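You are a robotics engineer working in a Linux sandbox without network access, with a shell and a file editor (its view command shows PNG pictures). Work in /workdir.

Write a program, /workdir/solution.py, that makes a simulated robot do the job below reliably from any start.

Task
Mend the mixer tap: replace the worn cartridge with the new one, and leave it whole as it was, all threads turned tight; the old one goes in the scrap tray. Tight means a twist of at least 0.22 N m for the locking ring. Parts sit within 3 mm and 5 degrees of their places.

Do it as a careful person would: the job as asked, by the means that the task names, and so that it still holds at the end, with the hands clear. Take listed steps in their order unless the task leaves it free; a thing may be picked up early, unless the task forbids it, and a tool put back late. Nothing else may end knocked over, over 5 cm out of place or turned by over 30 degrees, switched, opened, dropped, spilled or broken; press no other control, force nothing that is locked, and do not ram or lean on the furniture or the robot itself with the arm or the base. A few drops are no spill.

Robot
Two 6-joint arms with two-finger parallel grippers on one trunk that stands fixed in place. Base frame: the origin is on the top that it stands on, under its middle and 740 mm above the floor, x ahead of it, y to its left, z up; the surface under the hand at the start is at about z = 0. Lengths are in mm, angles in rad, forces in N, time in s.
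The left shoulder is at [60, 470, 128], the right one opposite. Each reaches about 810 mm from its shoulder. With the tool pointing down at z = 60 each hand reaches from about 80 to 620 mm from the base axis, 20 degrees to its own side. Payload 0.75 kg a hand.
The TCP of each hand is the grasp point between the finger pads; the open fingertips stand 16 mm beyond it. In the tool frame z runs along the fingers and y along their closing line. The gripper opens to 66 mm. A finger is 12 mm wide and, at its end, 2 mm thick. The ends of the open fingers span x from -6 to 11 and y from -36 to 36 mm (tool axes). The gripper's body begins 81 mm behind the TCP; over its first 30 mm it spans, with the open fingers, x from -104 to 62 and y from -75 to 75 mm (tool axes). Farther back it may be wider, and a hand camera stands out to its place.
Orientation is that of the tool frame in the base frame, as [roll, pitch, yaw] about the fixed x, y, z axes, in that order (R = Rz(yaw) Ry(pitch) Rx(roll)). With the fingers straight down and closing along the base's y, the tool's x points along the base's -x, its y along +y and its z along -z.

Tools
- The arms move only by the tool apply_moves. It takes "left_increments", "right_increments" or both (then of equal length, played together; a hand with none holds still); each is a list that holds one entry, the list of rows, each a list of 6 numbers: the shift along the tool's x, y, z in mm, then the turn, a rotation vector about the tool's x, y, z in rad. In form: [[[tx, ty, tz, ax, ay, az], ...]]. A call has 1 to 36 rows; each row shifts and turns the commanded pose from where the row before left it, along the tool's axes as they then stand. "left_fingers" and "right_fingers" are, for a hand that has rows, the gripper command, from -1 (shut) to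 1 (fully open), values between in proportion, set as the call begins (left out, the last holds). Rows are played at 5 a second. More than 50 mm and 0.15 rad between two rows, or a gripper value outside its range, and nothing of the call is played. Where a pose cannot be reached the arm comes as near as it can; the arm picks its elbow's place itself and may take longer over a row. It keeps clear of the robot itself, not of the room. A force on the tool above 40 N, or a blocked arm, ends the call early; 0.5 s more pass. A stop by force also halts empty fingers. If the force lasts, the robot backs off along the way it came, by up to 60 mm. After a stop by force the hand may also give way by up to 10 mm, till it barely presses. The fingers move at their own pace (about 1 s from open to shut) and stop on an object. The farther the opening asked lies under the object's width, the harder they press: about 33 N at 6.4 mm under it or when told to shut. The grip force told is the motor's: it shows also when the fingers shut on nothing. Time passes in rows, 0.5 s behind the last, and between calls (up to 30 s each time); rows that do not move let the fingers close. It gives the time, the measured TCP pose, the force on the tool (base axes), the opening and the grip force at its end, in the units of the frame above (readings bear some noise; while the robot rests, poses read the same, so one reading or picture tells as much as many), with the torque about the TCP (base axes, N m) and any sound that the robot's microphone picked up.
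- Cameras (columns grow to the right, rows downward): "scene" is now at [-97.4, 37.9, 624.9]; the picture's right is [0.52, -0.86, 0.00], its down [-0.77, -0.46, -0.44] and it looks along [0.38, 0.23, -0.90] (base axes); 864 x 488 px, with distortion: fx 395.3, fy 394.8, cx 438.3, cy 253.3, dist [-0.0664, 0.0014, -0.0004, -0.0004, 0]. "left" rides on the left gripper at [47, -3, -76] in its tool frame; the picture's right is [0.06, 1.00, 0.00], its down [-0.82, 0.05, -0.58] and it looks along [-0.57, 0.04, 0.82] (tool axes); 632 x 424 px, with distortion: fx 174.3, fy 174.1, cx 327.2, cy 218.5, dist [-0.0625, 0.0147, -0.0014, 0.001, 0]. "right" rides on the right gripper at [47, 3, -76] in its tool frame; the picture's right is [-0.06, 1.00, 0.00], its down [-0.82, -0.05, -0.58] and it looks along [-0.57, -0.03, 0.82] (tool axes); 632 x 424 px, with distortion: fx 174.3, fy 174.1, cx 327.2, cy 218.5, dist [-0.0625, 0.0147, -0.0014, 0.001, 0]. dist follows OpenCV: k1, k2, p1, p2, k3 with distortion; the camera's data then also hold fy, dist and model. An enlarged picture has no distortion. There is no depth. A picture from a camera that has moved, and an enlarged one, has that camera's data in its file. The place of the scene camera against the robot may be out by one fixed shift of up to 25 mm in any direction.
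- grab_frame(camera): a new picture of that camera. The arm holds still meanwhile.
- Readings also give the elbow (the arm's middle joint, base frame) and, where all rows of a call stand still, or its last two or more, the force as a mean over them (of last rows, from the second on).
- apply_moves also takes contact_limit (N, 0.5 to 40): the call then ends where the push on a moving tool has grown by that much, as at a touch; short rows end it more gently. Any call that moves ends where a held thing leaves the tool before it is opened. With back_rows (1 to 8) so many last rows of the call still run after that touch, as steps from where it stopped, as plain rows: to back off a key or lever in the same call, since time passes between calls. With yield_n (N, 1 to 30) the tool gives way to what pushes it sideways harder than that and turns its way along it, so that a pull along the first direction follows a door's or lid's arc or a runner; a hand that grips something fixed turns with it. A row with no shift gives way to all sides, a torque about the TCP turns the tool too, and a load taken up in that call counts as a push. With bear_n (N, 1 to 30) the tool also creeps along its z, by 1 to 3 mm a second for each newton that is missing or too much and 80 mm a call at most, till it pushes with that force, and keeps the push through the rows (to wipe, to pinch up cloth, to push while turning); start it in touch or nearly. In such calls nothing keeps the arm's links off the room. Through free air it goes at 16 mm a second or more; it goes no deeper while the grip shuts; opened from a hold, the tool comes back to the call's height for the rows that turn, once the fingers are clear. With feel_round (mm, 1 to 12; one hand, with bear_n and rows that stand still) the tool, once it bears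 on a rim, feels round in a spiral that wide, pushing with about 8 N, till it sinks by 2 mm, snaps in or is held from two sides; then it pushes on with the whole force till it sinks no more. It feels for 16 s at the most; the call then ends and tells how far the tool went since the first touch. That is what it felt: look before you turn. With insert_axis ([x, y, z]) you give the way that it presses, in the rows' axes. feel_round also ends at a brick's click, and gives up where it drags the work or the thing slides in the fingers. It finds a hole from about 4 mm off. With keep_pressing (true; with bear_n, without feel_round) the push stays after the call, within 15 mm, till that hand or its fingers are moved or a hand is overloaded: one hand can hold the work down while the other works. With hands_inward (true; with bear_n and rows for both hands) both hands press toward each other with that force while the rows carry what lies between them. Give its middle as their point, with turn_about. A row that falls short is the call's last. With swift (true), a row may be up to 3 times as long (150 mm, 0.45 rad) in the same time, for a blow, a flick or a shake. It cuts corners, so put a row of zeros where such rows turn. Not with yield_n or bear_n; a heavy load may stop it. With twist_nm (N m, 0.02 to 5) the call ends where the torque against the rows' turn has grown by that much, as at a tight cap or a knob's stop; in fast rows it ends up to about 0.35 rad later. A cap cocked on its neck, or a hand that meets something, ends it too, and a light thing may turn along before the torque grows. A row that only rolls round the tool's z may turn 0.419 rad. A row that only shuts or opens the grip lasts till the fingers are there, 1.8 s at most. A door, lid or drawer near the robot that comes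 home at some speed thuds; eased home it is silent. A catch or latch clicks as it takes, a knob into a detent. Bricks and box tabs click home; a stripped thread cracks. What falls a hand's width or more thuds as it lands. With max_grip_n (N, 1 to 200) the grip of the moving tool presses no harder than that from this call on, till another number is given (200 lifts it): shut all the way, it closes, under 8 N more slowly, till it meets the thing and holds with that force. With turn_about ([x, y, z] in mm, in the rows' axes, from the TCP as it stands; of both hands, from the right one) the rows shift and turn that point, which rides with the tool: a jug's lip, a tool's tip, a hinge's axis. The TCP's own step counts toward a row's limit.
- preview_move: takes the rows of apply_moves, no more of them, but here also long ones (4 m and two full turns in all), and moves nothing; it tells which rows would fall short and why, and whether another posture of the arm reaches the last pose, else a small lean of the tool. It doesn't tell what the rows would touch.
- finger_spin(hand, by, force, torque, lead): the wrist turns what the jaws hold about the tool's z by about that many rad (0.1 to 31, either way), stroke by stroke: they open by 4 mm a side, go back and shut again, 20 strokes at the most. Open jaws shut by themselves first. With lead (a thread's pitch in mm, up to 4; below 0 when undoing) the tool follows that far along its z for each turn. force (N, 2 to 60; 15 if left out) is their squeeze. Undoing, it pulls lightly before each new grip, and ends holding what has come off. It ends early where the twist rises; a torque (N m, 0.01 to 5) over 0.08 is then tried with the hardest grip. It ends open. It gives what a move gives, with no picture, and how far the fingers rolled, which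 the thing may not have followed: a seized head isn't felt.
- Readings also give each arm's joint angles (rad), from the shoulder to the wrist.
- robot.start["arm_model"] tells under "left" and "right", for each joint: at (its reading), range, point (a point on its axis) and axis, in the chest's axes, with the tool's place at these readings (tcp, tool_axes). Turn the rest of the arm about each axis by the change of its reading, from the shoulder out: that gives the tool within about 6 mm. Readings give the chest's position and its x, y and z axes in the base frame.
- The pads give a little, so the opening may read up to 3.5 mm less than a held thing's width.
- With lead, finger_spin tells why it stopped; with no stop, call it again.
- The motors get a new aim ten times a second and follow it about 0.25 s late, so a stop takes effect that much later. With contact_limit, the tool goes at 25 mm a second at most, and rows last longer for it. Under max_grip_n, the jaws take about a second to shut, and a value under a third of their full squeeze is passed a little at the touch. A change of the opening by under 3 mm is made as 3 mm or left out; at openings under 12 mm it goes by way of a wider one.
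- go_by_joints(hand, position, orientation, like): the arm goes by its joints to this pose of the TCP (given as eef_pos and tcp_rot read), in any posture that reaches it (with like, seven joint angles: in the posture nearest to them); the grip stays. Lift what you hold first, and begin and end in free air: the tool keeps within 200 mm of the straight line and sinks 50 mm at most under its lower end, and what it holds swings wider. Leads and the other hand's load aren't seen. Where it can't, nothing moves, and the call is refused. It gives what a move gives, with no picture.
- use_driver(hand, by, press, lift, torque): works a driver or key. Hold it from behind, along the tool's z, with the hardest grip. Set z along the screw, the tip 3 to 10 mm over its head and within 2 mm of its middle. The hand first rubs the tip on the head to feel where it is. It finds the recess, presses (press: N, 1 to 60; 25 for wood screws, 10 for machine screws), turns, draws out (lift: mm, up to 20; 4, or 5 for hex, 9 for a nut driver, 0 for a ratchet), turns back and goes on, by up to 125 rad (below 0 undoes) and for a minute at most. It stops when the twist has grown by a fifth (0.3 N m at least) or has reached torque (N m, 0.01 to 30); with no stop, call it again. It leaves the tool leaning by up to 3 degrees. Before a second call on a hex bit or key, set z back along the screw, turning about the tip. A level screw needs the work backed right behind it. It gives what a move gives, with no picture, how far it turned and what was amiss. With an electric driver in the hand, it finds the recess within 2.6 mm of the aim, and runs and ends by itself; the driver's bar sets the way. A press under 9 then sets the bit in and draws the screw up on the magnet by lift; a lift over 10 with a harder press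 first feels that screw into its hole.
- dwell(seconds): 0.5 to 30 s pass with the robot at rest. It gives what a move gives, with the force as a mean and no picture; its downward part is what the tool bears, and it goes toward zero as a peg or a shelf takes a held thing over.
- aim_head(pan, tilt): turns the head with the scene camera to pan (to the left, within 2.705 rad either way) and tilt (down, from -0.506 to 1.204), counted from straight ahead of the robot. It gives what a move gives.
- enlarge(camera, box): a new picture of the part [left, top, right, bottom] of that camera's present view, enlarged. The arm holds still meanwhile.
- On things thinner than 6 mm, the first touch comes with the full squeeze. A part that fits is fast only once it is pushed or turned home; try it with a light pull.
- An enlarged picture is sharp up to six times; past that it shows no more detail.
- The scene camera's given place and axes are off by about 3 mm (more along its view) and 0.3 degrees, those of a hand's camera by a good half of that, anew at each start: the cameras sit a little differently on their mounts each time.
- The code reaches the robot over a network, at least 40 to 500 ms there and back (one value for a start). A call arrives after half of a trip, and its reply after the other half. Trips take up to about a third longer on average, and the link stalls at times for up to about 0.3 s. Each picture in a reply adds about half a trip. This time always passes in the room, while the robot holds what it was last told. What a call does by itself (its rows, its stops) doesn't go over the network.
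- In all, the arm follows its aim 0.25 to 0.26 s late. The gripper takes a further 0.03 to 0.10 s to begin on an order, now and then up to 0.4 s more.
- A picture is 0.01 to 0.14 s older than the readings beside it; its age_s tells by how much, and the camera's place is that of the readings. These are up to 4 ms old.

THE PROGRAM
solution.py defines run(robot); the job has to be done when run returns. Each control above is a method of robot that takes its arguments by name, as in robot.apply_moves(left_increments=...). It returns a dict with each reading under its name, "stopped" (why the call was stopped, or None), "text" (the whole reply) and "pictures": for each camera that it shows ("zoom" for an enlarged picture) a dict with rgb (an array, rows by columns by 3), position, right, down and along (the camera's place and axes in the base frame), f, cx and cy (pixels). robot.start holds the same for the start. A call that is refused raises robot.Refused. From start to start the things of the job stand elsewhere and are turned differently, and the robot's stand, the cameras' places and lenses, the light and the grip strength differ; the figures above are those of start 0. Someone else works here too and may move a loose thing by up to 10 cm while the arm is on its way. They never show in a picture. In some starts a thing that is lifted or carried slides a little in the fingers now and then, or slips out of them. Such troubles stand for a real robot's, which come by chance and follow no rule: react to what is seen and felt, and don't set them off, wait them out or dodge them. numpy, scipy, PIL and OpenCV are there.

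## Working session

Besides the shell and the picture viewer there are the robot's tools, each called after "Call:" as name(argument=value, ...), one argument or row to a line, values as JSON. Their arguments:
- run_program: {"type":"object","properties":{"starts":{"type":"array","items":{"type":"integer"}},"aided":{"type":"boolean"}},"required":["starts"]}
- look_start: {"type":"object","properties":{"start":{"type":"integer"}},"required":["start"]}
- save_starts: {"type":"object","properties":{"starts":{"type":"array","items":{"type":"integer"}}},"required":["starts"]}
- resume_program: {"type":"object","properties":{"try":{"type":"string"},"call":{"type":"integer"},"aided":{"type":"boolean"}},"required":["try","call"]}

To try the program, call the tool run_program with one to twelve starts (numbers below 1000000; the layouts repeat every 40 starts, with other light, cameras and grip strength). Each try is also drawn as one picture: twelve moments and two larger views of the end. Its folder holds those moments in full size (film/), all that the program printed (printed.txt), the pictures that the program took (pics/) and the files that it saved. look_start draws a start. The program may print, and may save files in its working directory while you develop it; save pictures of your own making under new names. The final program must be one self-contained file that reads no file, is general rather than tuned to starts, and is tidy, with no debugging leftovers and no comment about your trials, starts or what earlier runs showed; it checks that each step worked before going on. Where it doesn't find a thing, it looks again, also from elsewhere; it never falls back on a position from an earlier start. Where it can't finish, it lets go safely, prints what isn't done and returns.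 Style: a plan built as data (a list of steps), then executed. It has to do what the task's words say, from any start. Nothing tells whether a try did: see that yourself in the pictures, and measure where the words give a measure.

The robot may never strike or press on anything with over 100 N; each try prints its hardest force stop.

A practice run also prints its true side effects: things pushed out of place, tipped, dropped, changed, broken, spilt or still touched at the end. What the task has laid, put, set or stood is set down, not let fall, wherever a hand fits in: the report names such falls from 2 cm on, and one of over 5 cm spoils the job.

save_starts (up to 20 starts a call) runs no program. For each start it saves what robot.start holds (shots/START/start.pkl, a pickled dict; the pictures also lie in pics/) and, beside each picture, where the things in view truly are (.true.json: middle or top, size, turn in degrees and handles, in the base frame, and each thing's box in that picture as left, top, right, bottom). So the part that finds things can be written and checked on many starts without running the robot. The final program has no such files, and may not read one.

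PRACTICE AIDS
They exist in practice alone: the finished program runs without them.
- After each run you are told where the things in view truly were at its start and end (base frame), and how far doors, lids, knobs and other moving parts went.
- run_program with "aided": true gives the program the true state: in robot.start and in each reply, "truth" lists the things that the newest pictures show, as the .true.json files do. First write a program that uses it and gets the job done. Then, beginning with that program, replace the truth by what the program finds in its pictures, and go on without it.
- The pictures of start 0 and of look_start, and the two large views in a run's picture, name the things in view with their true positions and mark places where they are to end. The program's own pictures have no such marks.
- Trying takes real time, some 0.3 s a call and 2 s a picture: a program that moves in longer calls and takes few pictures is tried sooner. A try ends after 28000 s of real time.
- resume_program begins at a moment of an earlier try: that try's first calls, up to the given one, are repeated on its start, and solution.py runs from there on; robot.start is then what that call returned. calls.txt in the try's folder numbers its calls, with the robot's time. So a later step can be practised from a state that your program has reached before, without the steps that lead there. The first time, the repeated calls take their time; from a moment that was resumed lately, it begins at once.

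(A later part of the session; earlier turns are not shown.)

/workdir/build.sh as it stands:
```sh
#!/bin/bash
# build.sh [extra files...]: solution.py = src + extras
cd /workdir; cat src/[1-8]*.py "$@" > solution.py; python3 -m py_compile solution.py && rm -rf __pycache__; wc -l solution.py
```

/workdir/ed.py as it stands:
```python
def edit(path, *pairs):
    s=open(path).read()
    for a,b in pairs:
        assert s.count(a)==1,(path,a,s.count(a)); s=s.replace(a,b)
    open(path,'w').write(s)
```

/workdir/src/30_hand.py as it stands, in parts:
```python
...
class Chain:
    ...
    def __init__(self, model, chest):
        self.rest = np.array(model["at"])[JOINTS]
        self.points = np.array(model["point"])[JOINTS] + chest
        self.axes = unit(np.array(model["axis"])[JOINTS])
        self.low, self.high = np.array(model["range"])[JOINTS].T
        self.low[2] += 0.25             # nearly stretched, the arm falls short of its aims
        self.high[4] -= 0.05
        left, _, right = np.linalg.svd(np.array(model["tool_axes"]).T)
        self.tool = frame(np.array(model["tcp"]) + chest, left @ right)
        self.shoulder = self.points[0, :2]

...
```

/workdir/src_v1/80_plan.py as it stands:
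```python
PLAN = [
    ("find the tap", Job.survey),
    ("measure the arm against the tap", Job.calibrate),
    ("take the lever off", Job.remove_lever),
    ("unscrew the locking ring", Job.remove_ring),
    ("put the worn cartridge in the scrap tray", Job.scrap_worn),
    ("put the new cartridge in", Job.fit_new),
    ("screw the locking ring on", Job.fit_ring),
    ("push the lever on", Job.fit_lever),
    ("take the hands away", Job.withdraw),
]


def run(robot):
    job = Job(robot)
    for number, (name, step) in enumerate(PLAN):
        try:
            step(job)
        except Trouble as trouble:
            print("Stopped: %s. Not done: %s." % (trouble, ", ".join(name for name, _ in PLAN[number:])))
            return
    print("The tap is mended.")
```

```bash
cd /workdir; sed -n 290,560p src/70_job.py; cat src/80_plan.py; cat dev_tail.py dev_drop.py
```

```text
            elif not self.can_take(hand, part) and self.can_take(other, part):
                self.pick(other, part)
            else:
                self.pick(hand, part)
        raise Trouble("the %s cannot be picked up" % part.name)

    def grip_on_tap(self, part, wrist):
        """Take hold of a part on the tap, with the last joint as near to wrist as may be. Gives its height over its seat."""
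        hand = self.hand
        self.use(hand)
        hand.fingers(part.opening)

        def wrist_for(yaw):
            """The wrist angle that suits the part when it is turned by yaw."""
            return wrist if part is RING else wrist + wrapped(yaw - self.yaw_on_tap(wrist), np.pi)

        seen = self.see_on_tap(part, wrist_for(0))
        if seen is None:
            raise Trouble("the %s is not to be seen on the tap" % part.name)
        pose = self.seat(part) @ upright([0, 0, seen[2, 3]], yaw_of(seen))
        grip = part.grip_at(at_height(self.tap, pose[2, 3]), self.yaw_on_tap(wrist_for(yaw_of(seen))))
        if length(difference(part.above(grip, 12), hand.tool)[3:]) > 0.1:
            hand.travel(part.above(grip, 12), 0)
        self.grasp(hand, part, pose, grip)
        return seen[2, 3]

    def take_new_hold(self, wrist, rise):
        """Open, swing the last joint round and take hold of the ring, which stands that far over its seat, again."""
        hand, pose = self.hand, raised(self.seat(RING), rise)
        hand.press(0)
        hand.fingers(RING.opening)
        hand.roll(hand.angles[5] - wrist, pace=0.41)
        hand.settle(RING.grip_at(pose, self.yaw_on_tap(wrist)), 1.0, 2.0)
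        if abs(hand.fingers(0) - RING.width) > 3:
            raise Trouble("the fingers missed the locking ring")
        hand.held = inverse(hand.tool) @ pose

    def pull_loose(self, part):
        hand = self.hand
        self.grip_on_tap(part, 0)
        level = hand.tool[2, 3]
        for force in np.arange(1, 30, 1.5):
            hand.press(-force)
            if hand.tool[2, 3] > level + 2.5:
                return
        raise Trouble("the %s does not come off" % part.name)

    def unscrew(self):
        hand = self.hand
        rise = self.grip_on_tap(RING, -STROKE)
        for _ in range(8):
            start = hand.angles[5]
            for _ in range(3):
                turn = min(STROKE - hand.angles[5], 2 * STROKE / 3)
                hand.roll(-turn, 0, -PITCH * turn)
            rise = min(rise + PITCH * (hand.angles[5] - start), THREAD)
            if rise > THREAD - 0.6:
                level = hand.tool[2, 3]
                hand.move(raised(hand.tool, 8), 3)
                if hand.tool[2, 3] > level + 4.5:
                    return
            self.take_new_hold(-STROKE, rise)
        raise Trouble("the locking ring does not come off")

    def take_off(self, part):
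        """Loosen a part and lift it clear of the tap."""
        hand = self.hand
        if part is RING:
            self.unscrew()
        else:
            self.pull_loose(part)
        hand.part, self.places[part] = part, self.tap
        clear = upright([*self.tap[:2, 3], part.seat + part.clear], yaw_of(hand.tool @ hand.held))
        if not any(hand.move(clear @ inverse(hand.held), 3) or hand.width < 4 for _ in range(3)):
            raise Trouble("the %s is stuck on the tap" % part.name)
        self.check_hold(hand)

    def bring_over(self, part, gap):
        """Fetch a part and hold it exactly that far above its seat. Gives the tool's pose for the seated part."""
        hand = self.hand
        self.fetch(hand, part)
        if part is RING:
            yaws = [self.yaw_on_tap(STROKE) - yaw_of(inverse(hand.held))] if hand.held[2, 2] < -0.992 else []
        else:
            yaws = [0] if part is LEVER else [0, np.pi]
        seats = [self.seat(part) @ upright([0, 0, 0], yaw) for yaw in yaws]
        seats = [seat for seat in seats if all(hand.reaches(raised(seat, z) @ inverse(hand.held)) for z in (0, gap))]
        if not seats:
            raise Trouble("the %s cannot be brought to its seat in this grip" % part.name)
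        seat = min(seats, key=lambda seat: abs(hand.true.solve(seat @ inverse(hand.held))[5]))
        if not self.carry(hand, raised(seat, gap + 6)):
            raise Trouble("it cannot be seen how the %s lies in the fingers" % part.name)
        hand.settle(raised(seat, gap) @ inverse(hand.held), 0.4)
        return seat @ inverse(hand.held)

    def push(self, most):
        """Push harder and harder. True as soon as the part is heard to snap in."""
        hand, snapped = self.hand, False
        for force in np.arange(3, most + 1, 2):
            hand.press(force)
            snapped = "snap" in hand.heard
            if snapped:
                break
        hand.press(0)
        return snapped

    def leave_on_tap(self, part, play):
        self.places.pop(part, None)
        self.let_go(self.hand, part)
        if not self.is_seated(part, play):
            raise Trouble("the %s does not sit right" % part.name)

    def tighten(self, rise):
        """Turn the ring, which stands that far over its seat, down till the twist is there."""
        hand, turned = self.hand, 0.0
        for _ in range(150):
            if -hand.twist > TIGHT:
                return hand.press(0)
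            left = rise / PITCH - turned
            if hand.angles[5] < 0.1 - STROKE or length((hand.tool - self.tap)[:2, 3]) > 3.5:
                self.take_new_hold(STROKE, max(left, 0) * PITCH)
            before = hand.angles[5]
            if -hand.twist < 0.2:
                turn = min(np.clip(left - 1.8, 0.15, 0.9), before + STROKE, 0.04 + max(turned, 0))
                hand.roll(turn, 3, PITCH * turn, twist_nm=0.6)
            else:
                hand.roll(0.02)
            turned += before - hand.angles[5]
        raise Trouble("the locking ring does not get tight")

    def free_hands(self):
        """After trouble: put down what is carried, open the fingers and lift the hands."""
        for hand in self.hands:
            if hand.part is not None and hand.fingers(0) < 4:
                self.places[hand.part], hand.part = upright([*hand.tool[:2, 3], 0]), None
            if hand.part is not None:
                hand.move(backed(hand.tool, np.clip(TRAVEL - 15 - hand.tool[2, 3], 0, 60)), 4)
                self.put_aside(hand, [hand])
            if hand.tool[2, 3] < TRAVEL - 30:
                hand.press(0)
                hand.fingers(min(hand.width + 20, 66))
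                hand.move(backed(hand.tool, TRAVEL - 20 - hand.tool[2, 3]), 8)

    # -- the steps of the plan

    def find_tap(self):
        views = self.head.survey()
        self.tap, score = max(map(find_block, views), key=lambda sighting: sighting[1])
        if score < 0.85:
            raise Trouble("the tap is not in sight")
        hub = placed(self.tap, [0, 0, HUB_TOP])
        close = self.head.look(around(hub, 70))
        mark = find_mark(close, hub, 70)
        if mark is not None:
            self.tap = at_height(mark_pose(close, mark, HUB_TOP), 0)
        able = [hand for hand in self.hands if hand.reaches(pointing_down(hub + [0, 0, 20], hand.yaw_for(hub, 0)))]
        if not able:
            raise Trouble("neither arm reaches the tap")
        goal = self.tray if self.see_tray(views) else self.tap
        self.hand = min(able, key=lambda hand: length(goal[:2, 3] - hand.chain.shoulder))

    def calibrate(self):
        self.finish()
        hand, calibration, overviews = self.hand, Calibration(self.hand), self.head.survey()
        calibration.origin = self.tap
        for wrist, aside, height in [(0, 0, 255), (-2.1, 20, 236), (0, 20, 236), (2.1, 20, 236),
                                     (1, 0, 250), (-1, 10, 250), (2.8, 0, 240)]:
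            middle = calibration.tap[:3, 3]
            yaw = hand.yaw_for(middle, wrist)
            hand.travel(pointing_down(middle + rotation([0, 0, yaw]) @ [-aside / 2, aside, height], yaw), height)
            if not calibration.fingers:
                calibration.add_fingers(hand.look(finger_edges(hand.width)[0]))
            calibration.add_tap(hand.look(np.vstack([around(middle + [0, 0, BLOCK_TOP], 105), around(middle + [0, 0, HUB_TOP], 30)])))
            if calibration.agreeing() >= 4:
                break
        else:
            raise Trouble("the pictures of the tap do not agree")
        self.head.shift = calibration.tap[:3, 3] - self.tap[:3, 3]
        for view in overviews:
            view.pose = frame(self.head.shift) @ view.pose
        self.tap = calibration.tap
        self.table = Table(overviews, self.tap)

    def find_new(self):
        pose = self.spot(self.hand, NEW, self.tap, 260)
        if pose is None:
            self.search(self.hand, NEW)
        else:
            self.places[NEW] = pose

    def remove(self, part):
        if self.is_on_tap(part):
            self.take_off(part)
        elif self.hand.part is not part:
            self.search(self.hand, part)
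        if self.hand.part is part:
            self.put_aside(self.hand, [self.hand])

    def scrap_worn(self):
        if self.tray is None and not self.see_tray(self.head.survey()):
            raise Trouble("the scrap tray is not in sight")
        for _ in range(5):
            plain = inverse(WORN.grip_at(np.eye(4), 0))
            able = [hand for hand in (self.hand, self.other(self.hand)) if self.stance(hand, WORN, plain, self.tray_places()) is not None]
            if not able:
                raise Trouble("the scrap tray cannot be reached")
            hand = able[0]
            self.fetch(hand, WORN)
            pose = self.stance(hand, WORN, hand.held, self.tray_places())
            if pose is None:
                raise Trouble("the scrap tray cannot be reached in this grip")
            self.carry(hand, raised(pose, 45))
            if not self.see_tray_under(hand):
                hand.move(at_height(hand.tool, TRAVEL - 10))
                if not self.see_tray_under(hand):
                    self.see_tray(self.head.survey())
            elif self.in_tray(pose, 32):
                self.set_down(hand, pose)
                self.see_tray_under(hand)
                if self.in_tray(self.places[WORN], 15):
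                    return
        raise Trouble("the worn cartridge is not in the scrap tray")

    def fit_new(self):
        hand = self.hand
        if self.is_on_tap(NEW) and self.is_seated(NEW, 4.5):
            return
        tool = self.bring_over(NEW, 38)
        hand.lower(raised(tool, 1), 2, 10)
        self.push(7)
        if hand.tool[2, 3] > tool[2, 3] + 5.5:
            raise Trouble("the new cartridge does not go in")
        self.leave_on_tap(NEW, 4.5)

    def fit_ring(self):
        hand = self.hand
        if self.is_on_tap(RING) and self.is_seated(RING, 1.5):
            rise = self.grip_on_tap(RING, STROKE)
        else:
            tool, rise = self.bring_over(RING, 55), THREAD
            hand.lower(tool, 2.5, 6)
            if hand.tool[2, 3] > tool[2, 3] + THREAD + 4:
                raise Trouble("the locking ring does not go over the cartridge")
            hand.part = None
            del self.places[RING]
        self.tighten(rise)
        self.leave_on_tap(RING, 1.5)

    def fit_lever(self):
        tool = self.bring_over(LEVER, 30)
        self.hand.lower(raised(tool, 2), 2.5, 10)
        if not self.push(33):
            raise Trouble("the lever does not snap on")
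        self.leave_on_tap(LEVER, 2)

    def finish(self):
        for hand in self.hands:
            self.withdraw(hand)


PLAN = [
    ("find the tap", Job.find_tap),
    ("measure the arm against the tap", Job.calibrate),
    ("find the new cartridge", Job.find_new),
    ("pull the lever off and put it aside", Job.remove, LEVER),
    ("unscrew the locking ring and put it aside", Job.remove, RING),
    ("pull the worn cartridge out and put it in the scrap tray", Job.scrap_worn),
    ("put the new cartridge in", Job.fit_new),
    ("screw the locking ring tight", Job.fit_ring),
    ("push the lever on", Job.fit_lever),
    ("take the hands away", Job.finish),
]
ATTEMPTS = 4


def attempt(robot, action, *arguments):
    """Do an action. False, with the reason printed, if it ran into trouble."""
    try:
        action(*arguments)
        return True
    except (Trouble, robot.Refused) as trouble:
        print("Trouble: %s." % trouble)
        return False


def run(robot):
    job = Job(robot)
    for number, (_, step, *arguments) in enumerate(PLAN):
        for _ in range(ATTEMPTS):
            if attempt(robot, step, job, *arguments):
                break
            attempt(robot, job.free_hands)
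        else:
            attempt(robot, job.finish)
            print("Not done: %s." % "; ".join(name for name, *_ in PLAN[number:]))
            return
    print("The tap is mended.")


# ================= development harness (not part of the final program)
import pickle as _pickle, sys as _sys, time as _time, traceback as _tb
np.set_printoptions(precision=2, suppress=True, linewidth=200)
_log = open('log.txt', 'w'); _G = {'n': 0, 'truth': {}, 'clock': 0, 'views': [], 'job': None, 'matches': []}
def log(*a): print(*a, file=_log, flush=True)
def _who(skip=2):
    names = []; f = _sys._getframe(skip)
    while f and f.f_code.co_name not in ('run', '_run', '<module>', 'attempt'):
        names.append(f.f_code.co_name); f = f.f_back
    return '/'.join(n for n in names[::-1] if not n.startswith('_') and not n.startswith('<'))
class _Rec:
    def __init__(s, robot):
        s._r = robot; s.start = robot.start; s.Refused = robot.Refused; s.f = open('rec.pkl', 'wb'); s.keep('start', {}, robot.start, '')
    def keep(s, name, kw, r, who):
        d = {k: v for k, v in r.items() if k != 'pictures'}
        d['pictures'] = {c: {k: v for k, v in p.items() if k != 'rgb'} for c, p in r.get('pictures', {}).items()}
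        _pickle.dump((name, kw, d, who), s.f); s.f.flush(); _G['clock'] = r.get('clock', _G['clock']); _G['reply'] = r
        if r.get('truth') and name not in ('apply_moves',):
            tr = r['truth']; lists = [tr] if isinstance(tr, list) else [v['things'] if isinstance(v, dict) else v for v in tr.values()]
            for L in lists:
                for t in L:
                    if isinstance(t, dict) and 'centre' in t: _G['truth'][t['name']] = t
    def __getattr__(s, name):
        def call(**kw):
            r = getattr(s._r, name)(**kw); _G['n'] += 1; s.keep(name, kw, r, _who())
            if name == 'preview_move' and 'every row is in reach' not in r['text']: log('   preview:', r['text'][:300])
            return r
        return call
_play0 = Hand._play
def _play(self, rows, **options):
    ok = _play0(self, rows, **options); t = self.tool; job = _G['job']; p = t[:3, 3]
    if job.tap is not None and length(p[:2] - job.tap[:2, 3]) < 40: p = placed(inverse(job.tap), p)
    log('%4d %6.1f %s %-44s p%7.1f%7.1f%7.1f tilt%4.1f q6%5.2f F%5.1f%5.1f%6.1f tw%5.2f w%5.1f %s %s' % (_G['n'], _G['clock'], self.side[0], _who()[-44:], *p, np.degrees(np.arccos(min(1, -t[2, 2]))), self.angles[5], *self.force, self.twist, self.width, self.stopped or '', self.heard[:90]))
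    return ok
Hand._play = _play
_look0 = Eye.look
def _look(self, points=None):
    view = _look0(self, points); job = _G['job']; hand = self if isinstance(self, Hand) else None; view.n = _G['n']
    _G['views'].append(dict(n=_G['n'], who=_who(2), pose=view.pose, angles=view.angles, tool=hand and hand.tool, width=hand and hand.width, mount=hand and hand.mount, side=self.side, truth=dict(_G['truth']), tap=job.tap, wood=self.wood, places={p.name: v for p, v in job.places.items()}, held=hand and hand.held))
    _pickle.dump(_G['views'], open('views.pkl', 'wb')); log('%4d        picture %s %s' % (_G['n'], self.side, _who(2)))
    return view
Eye.look = _look
def _wrap(name):
    f0 = getattr(Match, name)
    def _f(self, *a):
        t = _time.process_time(); self.share = 0; pose = f0(self, *a); guess = a[0] if name == 'standing' else a[0] @ a[1]
        _G['matches'].append(dict(n=self.view.n, kind=name, part=self.part.name, args=a, pose=pose, share=self.share, who=_who(2))); _pickle.dump(_G['matches'], open('matches.pkl', 'wb'))
        text = 'none'
        if pose is not None:
            d = inverse(guess) @ pose; text = 'at %s off %s turn %s' % (pose[:3, 3].round(1), d[:3, 3].round(1), np.degrees(rotation_vector(d)).round(1))
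            if _who(2).endswith('on_tap'): d = inverse(_G['job'].seat(self.part)) @ pose; text = 'seat %s turn %s' % (d[:3, 3].round(1), np.degrees(rotation_vector(d)).round(1))
            if name == 'in_fingers': text += ' held %s' % (inverse(a[0]) @ pose)[:3, 3].round(1)
        log('%4d        MATCH %s %s share %.2f %s (%.1f s)' % (self.view.n, _who(2), self.part.name, self.share, text, _time.process_time() - t))
        return pose
    setattr(Match, name, _f)
_wrap('standing'); _wrap('in_fingers')
_init0 = Job.__init__
def _init(self, robot): _G['job'] = self; _init0(self, robot)
Job.__init__ = _init
_ag0 = Calibration.agreeing
def _ag(c):
    a = _ag0(c)
    if len(c.sights) >= 4: log('CAL dq', np.degrees(c.values[:5]), 'mount', c.values[5:8], np.degrees(c.values[8:11]), 'lift %.1f' % c.values[14], 'tap', c.tap[:2, 3], '%.1f' % np.degrees(yaw_of(c.tap)), 'agree', a, len(c.sights))
    return a
Calibration.agreeing = _ag
_ref0 = Match.refine
def _ref(self, *a):
    pose, share = _ref0(self, *a); self.share = max(getattr(self, 'share', 0), share); return pose, share
Match.refine = _ref
_tray0 = Job.see_tray
def _tray(self, views):
    ok = _tray0(self, views); log('TRAY', len(views), ok, None if self.tray is None else (self.tray[:2, 3], round(np.degrees(yaw_of(self.tray))))); return ok
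Job.see_tray = _tray
_ti0 = Trouble.__init__
def _ti(self, *a): _ti0(self, *a); log('%4d        TROUBLE %s: %s' % (_G['n'], _who(2), a[0]))
Trouble.__init__ = _ti
_run0 = run
def run(robot):
    t = _time.time()
    try: _run0(_Rec(robot))
    except Exception: log(_tb.format_exc()); print(_tb.format_exc()[-600:])
    print('calls', _G['n'], 'clock', _G['clock'], 'real %.0f' % (_time.time() - t))

# ================= development: drop parts to collect pictures of fallen ones
_rng = np.random.default_rng(int(_time.time() * 1000) % 100000)
TRUE_NAMES = {'lever': 'tap lever'}
def drop(job, part, where=None):
    hand = job.hand
    job.fetch(hand, part)
    kind = _rng.random()
    if job.is_on_tap(part) or length((hand.tool - job.tap)[:2, 3]) < 20 and kind < 0.45:
        place = np.r_[job.tap[:2, 3] + _rng.normal(0, 12, 2), 0]; height = TRAVEL; tilt = 0.1
    else:
        places = list(job.parking(part, [hand])); place = places[_rng.integers(len(places))]; height = _rng.uniform(150, 232); tilt = _rng.uniform(0.1, 0.6)
    tool = pointing_down([*place[:2], height], hand.yaw_for(place, _rng.uniform(-1.5, 1.5))) @ frame([0, 0, 0], rotation(np.r_[unit(_rng.normal(0, 1, 2)) * tilt, 0]))
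    hand.travel(tool, TRAVEL)
    hand.fingers(66); hand.robot.dwell(seconds=1.5); log('DROP', part.name, place, height, tilt)
    job.places[part], hand.part = upright([*hand.tool[:2, 3], 0]), None
    hand.travel(pointing_down([*place[:2], TRAVEL + 10], hand.yaw_for(place, 0)), TRAVEL + 10)
def photograph(job, part):
    job.finish(); job.head.survey()
    t = _G['truth'][TRUE_NAMES.get(part.name, part.name)]; log('TRUE', t)
    place = np.array(t['centre'], float); place[:2] += job.tap[:2, 3] - _G['tap0']
    hand = min(job.hands, key=lambda h: length(place[:2] - h.chain.shoulder) - 200 * (h is job.hand)); job.use(hand); hand.fingers(66)
    job.places[part] = upright([*place[:2], 0])
    toward = place[:2] - hand.chain.shoulder; nearest = hand.chain.shoulder + unit(toward) * np.clip(length(toward), 230, 520)
    for wrist, height in ((0, TRAVEL), (2, TRAVEL), (-1.5, min(TRAVEL, place[2] + 110))):
        tool = pointing_down([*nearest, height], hand.yaw_for(nearest, wrist))
        if clearance(tool, 66, job.table.fixed) > 5 and hand.gets_to(tool, TRAVEL):
            hand.travel(tool, TRAVEL); log('PHOTO', part.name, _G['n'] + 1); hand.look(); hand.look(around(place, 85 if part is LEVER else 60))
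def note_tap(job): _G['tap0'] = np.array(_G['truth']['locking ring']['centre'][:2], float)
PLAN[3:] = [('note', note_tap)] + [step for part in (LEVER, RING, WORN, NEW) for step in (('drop', drop, part), ('photograph', photograph, part))]
ATTEMPTS = 1
```

```bash
cd /workdir; rm -rf src_v4; cp -r src src_v4; python3 - <<'E'
from ed import edit
edit('src/30_hand.py', ("self.low[2] += 0.25 ", "self.low[2] += 0.30 "))
E
./build.sh dev_tail.py
```

```text
1944 solution.py
```

Call:
run_program(
  starts=[59,81,44,87,89,91,92,93,94,95,96,97],
  aided=true,
)

```text
start 59: the program ran to its end; ended at 620 s after 495 calls; force stops 3, the hardest at 40 N; side effects: none; picture: runs/024_start59/film.png
truly, at the start (base frame, mm): new cartridge middle [30.0, 112.0, 34.0], turned 8.0 degrees; locking ring middle [170.0, -30.0, 141.0], turned -90.0 degrees; tap lever middle [170.0, 8.0, 177.0], turned -90.0 degrees; tray top [145.0, 229.0, 4.0], turned -75.0 degrees; leaflet middle [369.0, 58.0, 133.0], turned -88.0 degrees; scrap tray middle [145.0, 229.0, 13.0], turned -75.0 degrees
truly, at the end (base frame, mm): new cartridge middle [171.0, -30.0, 146.0], turned -89.0 degrees; locking ring middle [170.0, -30.0, 141.0], turned -82.0 degrees; tap lever middle [170.0, 8.0, 177.0], turned -90.0 degrees; worn cartridge middle [141.0, 248.0, 38.0], turned -161.0 degrees; tray top [145.0, 229.0, 4.0], turned -75.0 degrees; scrap tray middle [145.0, 229.0, 13.0], turned -75.0 degrees
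Trouble: the locking ring does not go over the cartridge.
The tap is mended.
calls 495 clock 620.3 real 1060

start 81: the program ran to its end; ended at 648 s after 473 calls; force stops 0; side effects: none; picture: runs/024_start81/film.png
truly, at the start (base frame, mm): new cartridge middle [260.0, -45.0, 34.0], turned 21.0 degrees; locking ring middle [130.0, 130.0, 141.0], turned 90.0 degrees; tap lever middle [130.0, 92.0, 177.0], turned 90.0 degrees; tray top [115.0, -262.0, 4.0], turned 89.0 degrees; shelf stud box middle [340.0, -520.0, 14.0], turned 8.0 degrees; scrap tray middle [115.0, -262.0, 13.0], turned 89.0 degrees
truly, at the end (base frame, mm): new cartridge middle [129.0, 130.0, 146.0], turned 90.0 degrees; locking ring middle [130.0, 130.0, 141.0], turned 11.0 degrees; tap lever middle [130.0, 92.0, 177.0], turned 90.0 degrees; worn cartridge middle [128.0, -262.0, 38.0], turned -149.0 degrees; tray top [115.0, -262.0, 4.0], turned 89.0 degrees; shelf stud box middle [340.0, -520.0, 14.0], turned 8.0 degrees; scrap tray middle [115.0, -262.0, 13.0], turned 89.0 degrees
The tap is mended.
calls 473 clock 648.1 real 1058

start 44: the program ran to its end; ended at 767 s after 467 calls; force stops 0; side effects: none; picture: runs/024_start44/film.png
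truly, at the start (base frame, mm): new cartridge middle [89.0, 113.0, 34.0], turned 2.0 degrees; locking ring middle [170.0, -30.0, 141.0], turned -90.0 degrees; tap lever middle [170.0, 8.0, 177.0], turned -90.0 degrees; tray top [116.0, 251.0, 4.0], turned -83.0 degrees; scrap tray middle [116.0, 251.0, 13.0], turned -83.0 degrees; leaflet middle [397.0, -27.0, 133.0], turned -79.0 degrees
truly, at the end (base frame, mm): locking ring middle [170.0, -30.0, 141.0], turned -174.0 degrees; tap lever middle [170.0, 8.0, 177.0], turned -90.0 degrees; worn cartridge middle [124.0, 261.0, 38.0], turned -163.0 degrees; tray top [116.0, 251.0, 4.0], turned -83.0 degrees; scrap tray middle [116.0, 251.0, 13.0], turned -83.0 degrees
Trouble: the left arm was stopped on its way (stopped in row 5 (left hand): the held thing left the tool; the commanded pose is now the measured one).
The tap is mended.
calls 467 clock 766.5 real 1132

start 87: the program ran to its end; ended at 622 s after 437 calls; force stops 0; side effects: none; picture: runs/024_start87/film.png
truly, at the start (base frame, mm): new cartridge middle [67.0, 171.0, 34.0], turned 161.0 degrees; locking ring middle [170.0, -30.0, 141.0], turned -90.0 degrees; tap lever middle [170.0, 8.0, 177.0], turned -90.0 degrees; tray top [202.0, 343.0, 4.0], turned -121.0 degrees; scrap tray middle [202.0, 343.0, 13.0], turned -121.0 degrees
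truly, at the end (base frame, mm): new cartridge middle [170.0, -30.0, 146.0], turned 90.0 degrees; locking ring middle [170.0, -30.0, 141.0], turned -176.0 degrees; tap lever middle [170.0, 8.0, 177.0], turned -90.0 degrees; worn cartridge middle [200.0, 346.0, 38.0], turned -40.0 degrees; tray top [202.0, 343.0, 4.0], turned -121.0 degrees; scrap tray middle [202.0, 343.0, 13.0], turned -121.0 degrees
The tap is mended.
calls 437 clock 621.6 real 1023

start 89: the program ran to its end; ended at 571 s after 456 calls; force stops 0; side effects: none; picture: runs/024_start89/film.png
truly, at the start (base frame, mm): new cartridge middle [60.0, 233.0, 34.0], turned -3.0 degrees; locking ring middle [170.0, -30.0, 141.0], turned -90.0 degrees; tap lever middle [170.0, 8.0, 177.0], turned -90.0 degrees; tray top [217.0, 315.0, 4.0], turned -71.0 degrees; scrap tray middle [217.0, 315.0, 13.0], turned -71.0 degrees
truly, at the end (base frame, mm): new cartridge middle [170.0, -29.0, 146.0], turned 90.0 degrees; locking ring middle [170.0, -30.0, 141.0], turned -172.0 degrees; tap lever middle [170.0, 8.0, 177.0], turned -90.0 degrees; worn cartridge middle [230.0, 321.0, 38.0], turned -40.0 degrees; tray top [217.0, 315.0, 4.0], turned -71.0 degrees; scrap tray middle [217.0, 315.0, 13.0], turned -71.0 degrees
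The tap is mended.
calls 456 clock 571.1 real 999

start 91: the program ran to its end; ended at 541 s after 423 calls; force stops 0; side effects: none; picture: runs/024_start91/film.png
truly, at the start (base frame, mm): new cartridge middle [191.0, 366.0, 34.0], turned -80.0 degrees; locking ring middle [320.0, 20.0, 141.0], turned -90.0 degrees; tap lever middle [320.0, 58.0, 177.0], turned -90.0 degrees; tray top [326.0, 263.0, 4.0], turned -76.0 degrees; scrap tray middle [326.0, 263.0, 13.0], turned -76.0 degrees; leaflet middle [600.0, 130.0, 133.0], turned -81.0 degrees
truly, at the end (base frame, mm): locking ring middle [320.0, 20.0, 141.0], turned -172.0 degrees; tap lever middle [320.0, 58.0, 177.0], turned -90.0 degrees; worn cartridge middle [327.0, 263.0, 38.0], turned -60.0 degrees; tray top [326.0, 263.0, 4.0], turned -76.0 degrees; scrap tray middle [326.0, 263.0, 13.0], turned -76.0 degrees; shelf stud box middle [110.0, 670.0, 14.0], turned -172.0 degrees
The tap is mended.
calls 423 clock 541.2 real 963

start 92: the program ran to its end; ended at 662 s after 499 calls; force stops 0; side effects: none; picture: runs/024_start92/film.png
truly, at the start (base frame, mm): new cartridge middle [163.0, 41.0, 34.0], turned 60.0 degrees; locking ring middle [80.0, 180.0, 141.0], turned 90.0 degrees; tap lever middle [80.0, 142.0, 177.0], turned 90.0 degrees; tray top [79.0, -175.0, 4.0], turned 92.0 degrees; shelf stud box middle [290.0, -470.0, 14.0], turned 8.0 degrees
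truly, at the end (base frame, mm): new cartridge middle [80.0, 180.0, 146.0], turned 90.0 degrees; locking ring middle [80.0, 180.0, 141.0], turned 6.0 degrees; tap lever middle [80.0, 142.0, 177.0], turned 90.0 degrees; worn cartridge middle [75.0, -180.0, 38.0], turned -115.0 degrees; tray top [79.0, -175.0, 4.0], turned 92.0 degrees; shelf stud box middle [290.0, -470.0, 14.0], turned 8.0 degrees
The tap is mended.
calls 499 clock 662.2 real 1067

start 93: the program ran to its end; ended at 732 s after 452 calls; force stops 1, the hardest at 40 N; side effects: none; picture: runs/024_start93/film.png
truly, at the start (base frame, mm): new cartridge middle [61.0, 242.0, 34.0], turned -179.0 degrees; locking ring middle [170.0, -30.0, 141.0], turned -90.0 degrees; tap lever middle [170.0, 8.0, 177.0], turned -90.0 degrees; tray top [285.0, 341.0, 4.0], turned -73.0 degrees; scrap tray middle [285.0, 341.0, 13.0], turned -73.0 degrees
truly, at the end (base frame, mm): locking ring middle [170.0, -30.0, 141.0], turned -160.0 degrees; tap lever middle [170.0, 8.0, 177.0], turned -90.0 degrees; worn cartridge middle [293.0, 337.0, 38.0], turned -26.0 degrees; tray top [285.0, 341.0, 4.0], turned -73.0 degrees; scrap tray middle [285.0, 341.0, 13.0], turned -73.0 degrees
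The tap is mended.
calls 452 clock 732.0 real 1119

start 94: the program ran to its end; ended at 784 s after 951 calls; force stops 0; side effects: none; picture: runs/024_start94/film.png
truly, at the start (base frame, mm): new cartridge middle [191.0, 91.0, 34.0], turned 134.0 degrees; locking ring middle [80.0, 180.0, 141.0], turned 90.0 degrees; tap lever middle [80.0, 142.0, 177.0], turned 90.0 degrees; tray top [189.0, -124.0, 4.0], turned 92.0 degrees; shelf stud box middle [290.0, -470.0, 14.0], turned 8.0 degrees
truly, at the end (base frame, mm): locking ring middle [80.0, 180.0, 141.0], turned 6.0 degrees; tap lever middle [80.0, 142.0, 177.0], turned 90.0 degrees; worn cartridge middle [189.0, -125.0, 38.0], turned 160.0 degrees; tray top [189.0, -124.0, 4.0], turned 92.0 degrees; shelf stud box middle [290.0, -470.0, 14.0], turned 8.0 degrees
Trouble: the scrap tray cannot be reached.
The tap is mended.
calls 951 clock 783.7 real 1284

start 95: the program did not end by itself; ended at 354 s after 213 calls; force stops 0; side effects: none; picture: runs/024_start95/film.png
truly, at the start (base frame, mm): new cartridge middle [165.0, 11.0, 34.0], turned 34.0 degrees; locking ring middle [80.0, 180.0, 141.0], turned 90.0 degrees; tap lever middle [80.0, 142.0, 177.0], turned 90.0 degrees; tray top [192.0, -138.0, 4.0], turned 87.0 degrees; shelf stud box middle [290.0, -470.0, 14.0], turned 8.0 degrees
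truly, at the end (base frame, mm): new cartridge middle [165.0, 11.0, 34.0], turned 34.0 degrees; locking ring middle [239.0, 312.0, 12.0], turned -98.0 degrees; tap lever middle [280.0, 140.0, 23.0], turned 121.0 degrees; worn cartridge middle [260.0, -8.0, 34.0], turned 114.0 degrees; tray top [192.0, -138.0, 4.0], turned 87.0 degrees; scrap tray middle [192.0, -138.0, 13.0], turned 87.0 degrees

start 96: the program did not end by itself; ended at 98 s after 72 calls; force stops 0; side effects: mx lever is still touched; picture: runs/024_start96/film.png
truly, at the start (base frame, mm): new cartridge middle [9.0, 281.0, 34.0], turned 69.0 degrees; locking ring middle [170.0, -30.0, 141.0], turned -90.0 degrees; tap lever middle [170.0, 8.0, 177.0], turned -90.0 degrees; tray top [160.0, 239.0, 4.0], turned -97.0 degrees; scrap tray middle [160.0, 239.0, 13.0], turned -97.0 degrees
truly, at the end (base frame, mm): new cartridge middle [9.0, 281.0, 34.0], turned 69.0 degrees; locking ring middle [170.0, -30.0, 141.0], turned -90.0 degrees; tap lever middle [170.0, 7.0, 208.0], turned -90.0 degrees; worn cartridge middle [170.0, -30.0, 146.0], turned -90.0 degrees; tray top [160.0, 239.0, 4.0], turned -97.0 degrees; leaflet middle [463.0, -14.0, 133.0], turned -80.0 degrees; scrap tray middle [160.0, 239.0, 13.0], turned -97.0 degrees

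start 97: the program ran to its end; ended at 555 s after 448 calls; force stops 0; side effects: none; picture: runs/024_start97/film.png
truly, at the start (base frame, mm): new cartridge middle [58.0, 119.0, 34.0], turned 26.0 degrees; locking ring middle [170.0, -30.0, 141.0], turned -90.0 degrees; tap lever middle [170.0, 8.0, 177.0], turned -90.0 degrees; tray top [195.0, 278.0, 4.0], turned 31.0 degrees; scrap tray middle [195.0, 278.0, 13.0], turned 31.0 degrees
truly, at the end (base frame, mm): new cartridge middle [170.0, -31.0, 146.0], turned 90.0 degrees; locking ring middle [170.0, -30.0, 141.0], turned 174.0 degrees; tap lever middle [170.0, 8.0, 177.0], turned -90.0 degrees; worn cartridge middle [188.0, 275.0, 38.0], turned -12.0 degrees; tray top [195.0, 278.0, 4.0], turned 31.0 degrees; scrap tray middle [195.0, 278.0, 13.0], turned 31.0 degrees
The tap is mended.
calls 448 clock 554.9 real 969
```

```bash
cd /workdir; for s in 95 96; do echo == $s; ls runs/024_start$s; cat runs/024_start$s/printed.txt | tail; tail -n 8 runs/024_start$s/log.txt; tail -n 4 runs/024_start$s/calls.txt | cut -c1-300; done; free -m; nproc
```

```text
== 95
calls.txt
film
film.png
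log.txt
matches.pkl
pics
printed.txt
rec.pkl
solution.py
views.pkl
 209        picture right scrap_worn/fetch/pick/search/spot
 209        MATCH scrap_worn/fetch/pick/search/spot worn cartridge share 0.35 none (0.2 s)
 210        picture right scrap_worn/fetch/pick/search/spot
 210        MATCH scrap_worn/fetch/pick/search/spot worn cartridge share 0.22 none (0.2 s)
 211        picture right scrap_worn/fetch/pick/search/spot
 211        MATCH scrap_worn/fetch/pick/search/spot worn cartridge share 0.19 none (19.8 s)
 212  353.2 r scrap_worn/fetch/pick/search/travel/follow   p  256.9  -13.8  223.6 tilt 1.1 q6-1.00 F -3.3 -8.8  -9.4 tw-0.01 w 40.1  
 213        picture right scrap_worn/fetch/pick/search/spot
210 328.4 s enlarge
211 329.0 s enlarge
212 353.2 s apply_moves
213 353.7 s grab_frame
== 96
calls.txt
film
film.png
log.txt
matches.pkl
pics
printed.txt
rec.pkl
solution.py
views.pkl
  64   88.0 l remove/take_off/pull_loose/press             p   -0.3    0.7  176.9 tilt 0.2 q6-0.26 F  2.4-10.0  -6.5 tw-0.02 w 43.2  
  65   88.9 l remove/take_off/pull_loose/press             p   -0.3    0.7  177.0 tilt 0.2 q6-0.26 F  0.8  1.5 -12.5 tw-0.01 w 43.2  
  66   89.9 l remove/take_off/pull_loose/press             p   -0.4    0.7  177.0 tilt 0.2 q6-0.26 F -3.2 19.0 -26.3 tw-0.03 w 43.2  
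  67   90.9 l remove/take_off/pull_loose/press             p   -0.4    0.7  177.0 tilt 0.2 q6-0.26 F -2.3 13.2 -23.5 tw-0.04 w 43.2  
  68   91.9 l remove/take_off/pull_loose/press             p   -0.9    0.3  187.0 tilt 1.5 q6-0.26 F  1.7 -5.4  -4.1 tw-0.03 w 43.2  heard: pop
  69   94.4 l remove/take_off/move/follow                  p   -1.1    0.3  207.3 tilt 0.1 q6-0.27 F -6.5 26.8 -13.1 tw-0.04 w 43.2  
  70        picture left remove/take_off/check_hold
  70        MATCH remove/take_off/check_hold lever share 1.00 at [167.4 -37.6 184.7] off [-0.8  0.5 -0.8] turn [0.1 0.1 0.1] held [-0.6  0.2 22.6] (0.1 s)
69 94.4 s apply_moves
70 94.7 s enlarge
71 97.0 s aim_head
72 97.5 s grab_frame
               total        used        free      shared  buff/cache   available
Mem:            3984         361        3535          13         309        3623
Swap:              0           0           0
2
```

```bash
cd /workdir; cat lg.py; python3 lg.py 024 94 'TROUBLE|TRAY|MATCH' | cut -c1-200; grep -c preview runs/024_start94/calls.txt; grep preview runs/024_start94/log.txt | cut -c1-200 | sort | uniq -c | sort -rn | head -5
```

```text
import sys,re
# lg.py run start pattern [from to]
run,s=sys.argv[1:3]; pat=sys.argv[3] if len(sys.argv)>3 else ''; lo,hi=(map(int,sys.argv[4:6]) if len(sys.argv)>5 else (0,99999)); n=0
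for l in open(f'runs/{run}_start{s}/log.txt'):
    l=l.rstrip(); m=re.match(r' *(\d+) ',l)
    if m: n=int(m[1])
    if lo<=n<=hi and re.search(pat,l):
        if m and re.match(r' *\d+ +[\d.]+ [lr] ',l): l='%d %s %s%s'%(n,l[12],'/'.join(l[14:58].split()[0].split('/')[-3:])[-24:],re.sub(' +',' ',l[58:])); l=re.sub(r'stopped in row \d+ \(\w+ hand\): (.{0,40}).*?(heard.*)?$',r'STOP \1 \2',l)
        print(re.sub(' +',' ',l)[:200])
TRAY 3 True (array([ 199.52, -121.55]), 90)
 28 MATCH find_new/spot new cartridge share 0.87 at [174.6 84.2 0.8] off [1.1 0.5 0.8] turn [-0.3 0.2 44.2] (0.2 s)
 32 MATCH remove/take_off/pull_loose/grip_on_tap/see_on_tap lever share 0.89 seat [-0.4 0.2 0.3] turn [-0. 0.1 0.1] (0.1 s)
 51 MATCH remove/take_off/check_hold lever share 0.99 at [ 67.5 175.9 185.9] off [-1. 0.2 -0.7] turn [-0.4 0.3 -0.3] held [ 1.3 -0.4 22.6] (0.2 s)
 61 MATCH remove/put_aside/carry/check_hold lever share 1.00 at [263.4 170.5 29.1] off [ 0.1 -0.1 -1. ] turn [ 0.1 -0.5 0.2] held [ 1.2 -0.4 23.6] (0.1 s)
 77 MATCH remove/take_off/unscrew/grip_on_tap/see_on_tap locking ring share 0.81 seat [ 0.1 -0.1 -0.1] turn [ 0.2 -0.6 -0. ] (0.1 s)
 124 MATCH remove/take_off/check_hold locking ring share 0.87 at [ 66.9 175.8 185.8] off [-0.1 -0. 0.7] turn [ 0.6 -0.4 0. ] held [ 0.3 0.6 21.5] (0.2 s)
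 134 MATCH remove/put_aside/carry/check_hold locking ring share 0.88 at [241.1 291.9 31.2] off [-0. 0.1 -0.5] turn [-0.1 -0.1 -0. ] held [ 0.3 0.5 22. ] (0.3 s)
 153 MATCH scrap_worn/fetch/take_off/pull_loose/grip_on_tap/see_on_tap worn cartridge share 0.73 seat [0. 0.4 1.2] turn [-0.1 0.2 -0. ] (0.2 s)
 176 MATCH scrap_worn/fetch/take_off/check_hold worn cartridge share 0.89 at [ 67.4 178.4 152.1] off [-4.6 0.6 0.9] turn [-0.2 5.8 0.3] held [ 6. -0.4 57.8] (0.3 s)
 182 MATCH scrap_worn/carry/check_hold worn cartridge share 0.91 at [ 198.1 -107. 37.4] off [-0.8 0.1 -2.9] turn [0.2 0.2 0.1] held [ 7. -0.4 60.6] (0.3 s)
TRAY 1 True (array([ 169.27, -129.59]), 90)
 571 TROUBLE scrap_worn: the scrap tray cannot be reached
 583 MATCH free_hands/put_aside/carry/check_hold worn cartridge share 0.89 at [281.1 406.8 33.8] off [0.3 0.4 2. ] turn [ 0.1 -0.2 0.2] held [ 6.5 0. 58.7] (0.4 s)
 607 MATCH scrap_worn/fetch/pick/search/spot worn cartridge share 0.75 at [282. 410. 1.6] off [0.6 0.1 1.6] turn [0.2 0. 5.7] (0.2 s)
 612 MATCH scrap_worn/fetch/pick worn cartridge share 0.00 none (0.1 s)
 622 MATCH scrap_worn/fetch/pick/search/spot worn cartridge share 0.79 at [217.7 403.4 1.9] off [0.8 0.8 1.9] turn [0.1 0.1 0.5] (0.1 s)
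 627 MATCH scrap_worn/fetch/pick worn cartridge share 0.80 at [217.5 401.7 2.3] off [-0.5 -1.7 0.4] turn [ -0.1 -0.1 -40.3] (0.2 s)
 640 MATCH scrap_worn/fetch/pick/check_hold worn cartridge share 0.84 at [219.1 403.7 37.8] off [0.4 1.5 0.5] turn [-0.2 -0.3 4.3] held [-0.5 0.5 59.3] (0.5 s)
 650 MATCH scrap_worn/fetch/put_aside/carry/check_hold worn cartridge share 0.89 at [243.6 13.3 28.1] off [ 0. -0.7 -1.1] turn [0.2 0.3 0.5] held [-1.1 0.1 60.3] (0.3 s)
 670 MATCH scrap_worn/fetch/pick/search/spot worn cartridge share 0.78 at [249.7 21.8 1.6] off [-0.9 -0.5 1.6] turn [ 0.4 2.1 41. ] (0.2 s)
 673 MATCH scrap_worn/fetch/pick worn cartridge share 0.79 at [258.9 10.6 0.2] off [-0. 0.9 0.2] turn [-0. 0.2 40.3] (0.2 s)
 698 MATCH scrap_worn/fetch/pick/check_hold worn cartridge share 0.82 at [258.6 8.1 34. ] off [ 0.2 -0.5 -2.6] turn [ 0.1 -0.1 1.1] held [-1.5 -0.5 61.9] (0.3 s)
 700 MATCH scrap_worn/carry/check_hold worn cartridge share 0.85 at [ 169.1 -129.3 48.6] off [-0.4 -0.4 -1. ] turn [ 0.1 -0.2 0.4] held [-1. -0.5 62.9] (0.3 s)
TRAY 1 True (array([ 190.14, -130.68]), 90)
 703 MATCH scrap_worn/carry/check_hold worn cartridge share 0.86 at [ 188.5 -127.7 51.2] off [ 0.1 0. -0.2] turn [-0. 0. 0.7] held [-1.1 -0.5 63.1] (0.3 s)
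TRAY 1 True (array([ 189.3 , -130.22]), 90)
TRAY 1 True (array([ 190.81, -129.38]), 90)
 726 MATCH fit_new/bring_over/fetch/pick/search/spot new cartridge share 0.79 at [177. 86. -0.1] off [ 0.5 -0.5 -0.1] turn [ 0.3 -0.2 0. ] (0.1 s)
 729 MATCH fit_new/bring_over/fetch/pick new cartridge share 0.83 at [176.5 86.3 0.7] off [-0.5 -0.1 0.8] turn [ 0. 0. -0.] (0.1 s)
 744 MATCH fit_new/bring_over/fetch/pick/check_hold new cartridge share 0.93 at [176.2 84.4 34.8] off [-0. -0.3 0.8] turn [0. 0.1 0. ] held [ 0.3 -0.2 57.7] (0.3 s)
 747 MATCH fit_new/bring_over/carry/check_hold new cartridge share 0.91 at [ 65.2 177.4 154. ] off [ 0. 0.8 -1.5] turn [0.1 0.1 0. ] held [ 1.1 -0.1 59.2] (0.3 s)
 781 MATCH fit_new/leave_on_tap/is_seated/see_on_tap new cartridge share 0.82 seat [0.4 0.4 1.4] turn [-0.1 0. -0. ] (0.2 s)
 788 MATCH fit_ring/bring_over/fetch/pick/search/spot locking ring share 0.90 at [243.1 287.5 -1. ] off [-0.3 0.7 -1. ] turn [-1. 0.2 0. ] (0.1 s)
 791 MATCH fit_ring/bring_over/fetch/pick locking ring share 0.80 at [242.7 288. -0.5] off [-0.2 -0.5 0.5] turn [-0.1 0.1 -0. ] (0.1 s)
 803 MATCH fit_ring/bring_over/fetch/pick/check_hold locking ring share 0.90 at [247.2 284.9 35.7] off [-0.4 0.6 1.6] turn [ 0.2 -0.3 -0. ] held [-0.5 0.3 19. ] (0.2 s)
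 806 MATCH fit_ring/bring_over/carry/check_hold locking ring share 0.89 at [ 66.8 178.5 183.5] off [-0.4 -0.9 -5. ] turn [-4. 1.4 0. ] held [ 0.4 0.5 24.1] (0.2 s)
 895 MATCH fit_ring/leave_on_tap/is_seated/see_on_tap locking ring share 0.76 seat [-0.3 0.4 0.5] turn [0. 0.7 0. ] (0.1 s)
 902 MATCH fit_lever/bring_over/fetch/pick/search/spot lever share 0.96 at [261. 169.9 2.8] off [0.3 0.7 2.8] turn [0. 0. 0.3] (0.1 s)
 905 MATCH fit_lever/bring_over/fetch/pick lever share 0.93 at [260.9 170.1 0.1] off [-0.2 -0. -2.8] turn [-0. 0.1 0.1] (0.1 s)
 921 MATCH fit_lever/bring_over/fetch/pick/check_hold lever share 0.98 at [261.2 169. 33.8] off [-0.4 -0.2 -0.5] turn [ 0.1 0. -0.4] held [ 0.8 -0.2 22.9] (0.1 s)
 924 MATCH fit_lever/bring_over/carry/check_hold lever share 1.00 at [ 64.8 176.2 190.5] off [ 0.5 0. -0.4] turn [-0.2 0.1 -0.2] held [ 0.4 -0.1 23.3] (0.1 s)
 949 MATCH fit_lever/leave_on_tap/is_seated/see_on_tap lever share 0.93 seat [-0.5 0.3 0.1] turn [-0. 0. -0.] (0.1 s)
439
      6    preview: right hand would fall short: row 15, 16, 17, 18, 19, 20, 21 (row 15: the arm would meet the other arm; short by 24.0 mm and 0.017 rad; no clear posture reaches the last pose from here; it 
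      6    preview: right hand would fall short: row 12, 13, 14, 15, 16, 17, 18, 19, 20, 21, 22 (row 12: the arm would meet the other arm; short by 6.0 mm and 0.035 rad; no clear posture reaches the last pose
      4    preview: right hand would fall short: row 16, 17, 18, 19, 20, 21, 22, 23, 24, 25, 26, 27 (row 16: the arm would meet the other arm; short by 5.0 mm and 0.052 rad; no clear posture reaches the last 
      4    preview: right hand would fall short: row 16, 17, 18, 19, 20, 21, 22, 23, 24, 25, 26, 27 (row 16: the arm would meet the other arm; short by 18.0 mm and 0.157 rad; no clear posture reaches the last
      4    preview: right hand would fall short: row 13, 15, 16, 17, 18, 19, 20, 21 (row 13: the arm would meet the other arm; short by 8.0 mm and 0.017 rad; no clear posture reaches the last pose from here; 
```

```bash
cd /workdir; python3 lg.py 024 95 '' 176 213 | cut -c1-170
```

```text
177 l carry/travel/follow p 256.5 -10.3 87.3 tilt 2.1 q6-0.00 F 1.1 -2.9 3.5 tw 0.05 w 20.5
 178 picture left scrap_worn/fetch/put_aside/carry/check_hold
 178 MATCH scrap_worn/fetch/put_aside/carry/check_hold worn cartridge share 0.89 at [256.1 -10.2 27.6] off [-0.4 0.1 -0.3] turn [0. 0.1 0.1] held [ 2.4 -0.1 59.7] (0.3 s)
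179 l set_down/move/follow p 257.2 -10.5 72.2 tilt 2.5 q6-0.00 F 1.0 -3.3 4.7 tw-0.07 w 20.3
180 l set_down/settle/nudge p 259.5 -9.6 68.9 tilt 2.9 q6 0.01 F 1.2 -5.0 3.4 tw 0.03 w 20.3
181 l set_down/lower/nudge p 259.1 -10.0 66.2 tilt 2.7 q6-0.00 F -2.7 5.4 1.5 tw-0.03 w 20.3
182 l set_down/lower/nudge p 259.6 -8.2 62.0 tilt 2.6 q6-0.00 F 1.8 -4.5 4.2 tw-0.01 w 20.3
183 l set_down/lower/nudge p 259.8 -10.3 60.6 tilt 2.7 q6-0.00 F -7.9 14.0 -0.7 tw 0.00 w 20.3
184 l set_down/lower/nudge p 260.2 -10.2 60.6 tilt 3.4 q6-0.00 F 6.8-18.5 -0.2 tw-0.07 w 20.3
185 l set_down/lower/nudge p 261.2 -9.0 60.6 tilt 2.9 q6-0.00 F -5.5 15.1 0.7 tw 0.01 w 20.3
186 l set_down/lower/nudge p 260.9 -9.9 60.6 tilt 2.9 q6-0.00 F -4.4 14.8 4.4 tw 0.07 w 20.3
187 l set_down/lower/nudge p 259.6 -11.0 60.5 tilt 3.3 q6-0.00 F 5.6 -8.9 15.2 tw 0.06 w 20.3
188 l put_aside/set_down/press p 259.0 -10.5 60.7 tilt 3.1 q6-0.00 F 2.1 -2.9 -0.2 tw 0.00 w 20.3
189 l set_down/let_go/fingers p 257.8 -11.2 61.0 tilt 3.2 q6-0.00 F -0.6 1.2 -0.8 tw-0.02 w 40.3
190 l let_go/move/follow p 256.0 -9.9 95.2 tilt 3.0 q6-0.00 F -0.2 0.2 -6.4 tw 0.00 w 40.3
192 l withdraw/travel/follow p 302.0 434.9 324.3 tilt 0.9 q6 0.19 F 0.3 -0.1 -3.8 tw-0.02 w 40.3
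 193 picture right scrap_worn/fetch/can_take/use/look
 194 picture right scrap_worn/fetch/can_take/use
196 r fetch/pick/fingers p 300.1 -469.5 325.9 tilt 0.6 q6 0.00 F -1.5 0.2 -3.5 tw 0.00 w 40.1
199 r search/travel/follow p 260.6 -11.5 206.7 tilt 1.2 q6 0.83 F 11.0 24.6 8.6 tw-0.00 w 40.1
 200 picture right scrap_worn/fetch/pick/search/spot
 201 picture right scrap_worn/fetch/pick/search/spot
 201 MATCH scrap_worn/fetch/pick/search/spot worn cartridge share 0.30 none (0.1 s)
 202 picture right scrap_worn/fetch/pick/search/spot
 202 MATCH scrap_worn/fetch/pick/search/spot worn cartridge share 0.56 none (0.2 s)
 203 picture right scrap_worn/fetch/pick/search/spot
 203 MATCH scrap_worn/fetch/pick/search/spot worn cartridge share 0.21 none (0.2 s)
 204 picture scene scrap_worn/fetch/pick/search/lookouts/spot
 205 picture scene scrap_worn/fetch/pick/search/lookouts/spot
 205 MATCH scrap_worn/fetch/pick/search/lookouts/spot worn cartridge share 0.25 none (0.2 s)
 206 picture scene scrap_worn/fetch/pick/search/lookouts/spot
 206 MATCH scrap_worn/fetch/pick/search/lookouts/spot worn cartridge share 0.81 at [257.1 -14.5 16.1] off [-0.7 -9.2 16.1] turn [ 0.7 -0.1 25.4] (0.2 s)
207 r search/travel/follow p 257.1 -13.1 222.7 tilt 1.4 q6-2.83 F 2.6 6.6 -0.7 tw 0.01 w 40.1
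 208 picture right scrap_worn/fetch/pick/search/spot
 209 picture right scrap_worn/fetch/pick/search/spot
 209 MATCH scrap_worn/fetch/pick/search/spot worn cartridge share 0.35 none (0.2 s)
 210 picture right scrap_worn/fetch/pick/search/spot
 210 MATCH scrap_worn/fetch/pick/search/spot worn cartridge share 0.22 none (0.2 s)
 211 picture right scrap_worn/fetch/pick/search/spot
 211 MATCH scrap_worn/fetch/pick/search/spot worn cartridge share 0.19 none (19.8 s)
212 r search/travel/follow p 256.9 -13.8 223.6 tilt 1.1 q6-1.00 F -3.3 -8.8 -9.4 tw-0.01 w 40.1
 213 picture right scrap_worn/fetch/pick/search/spot
```

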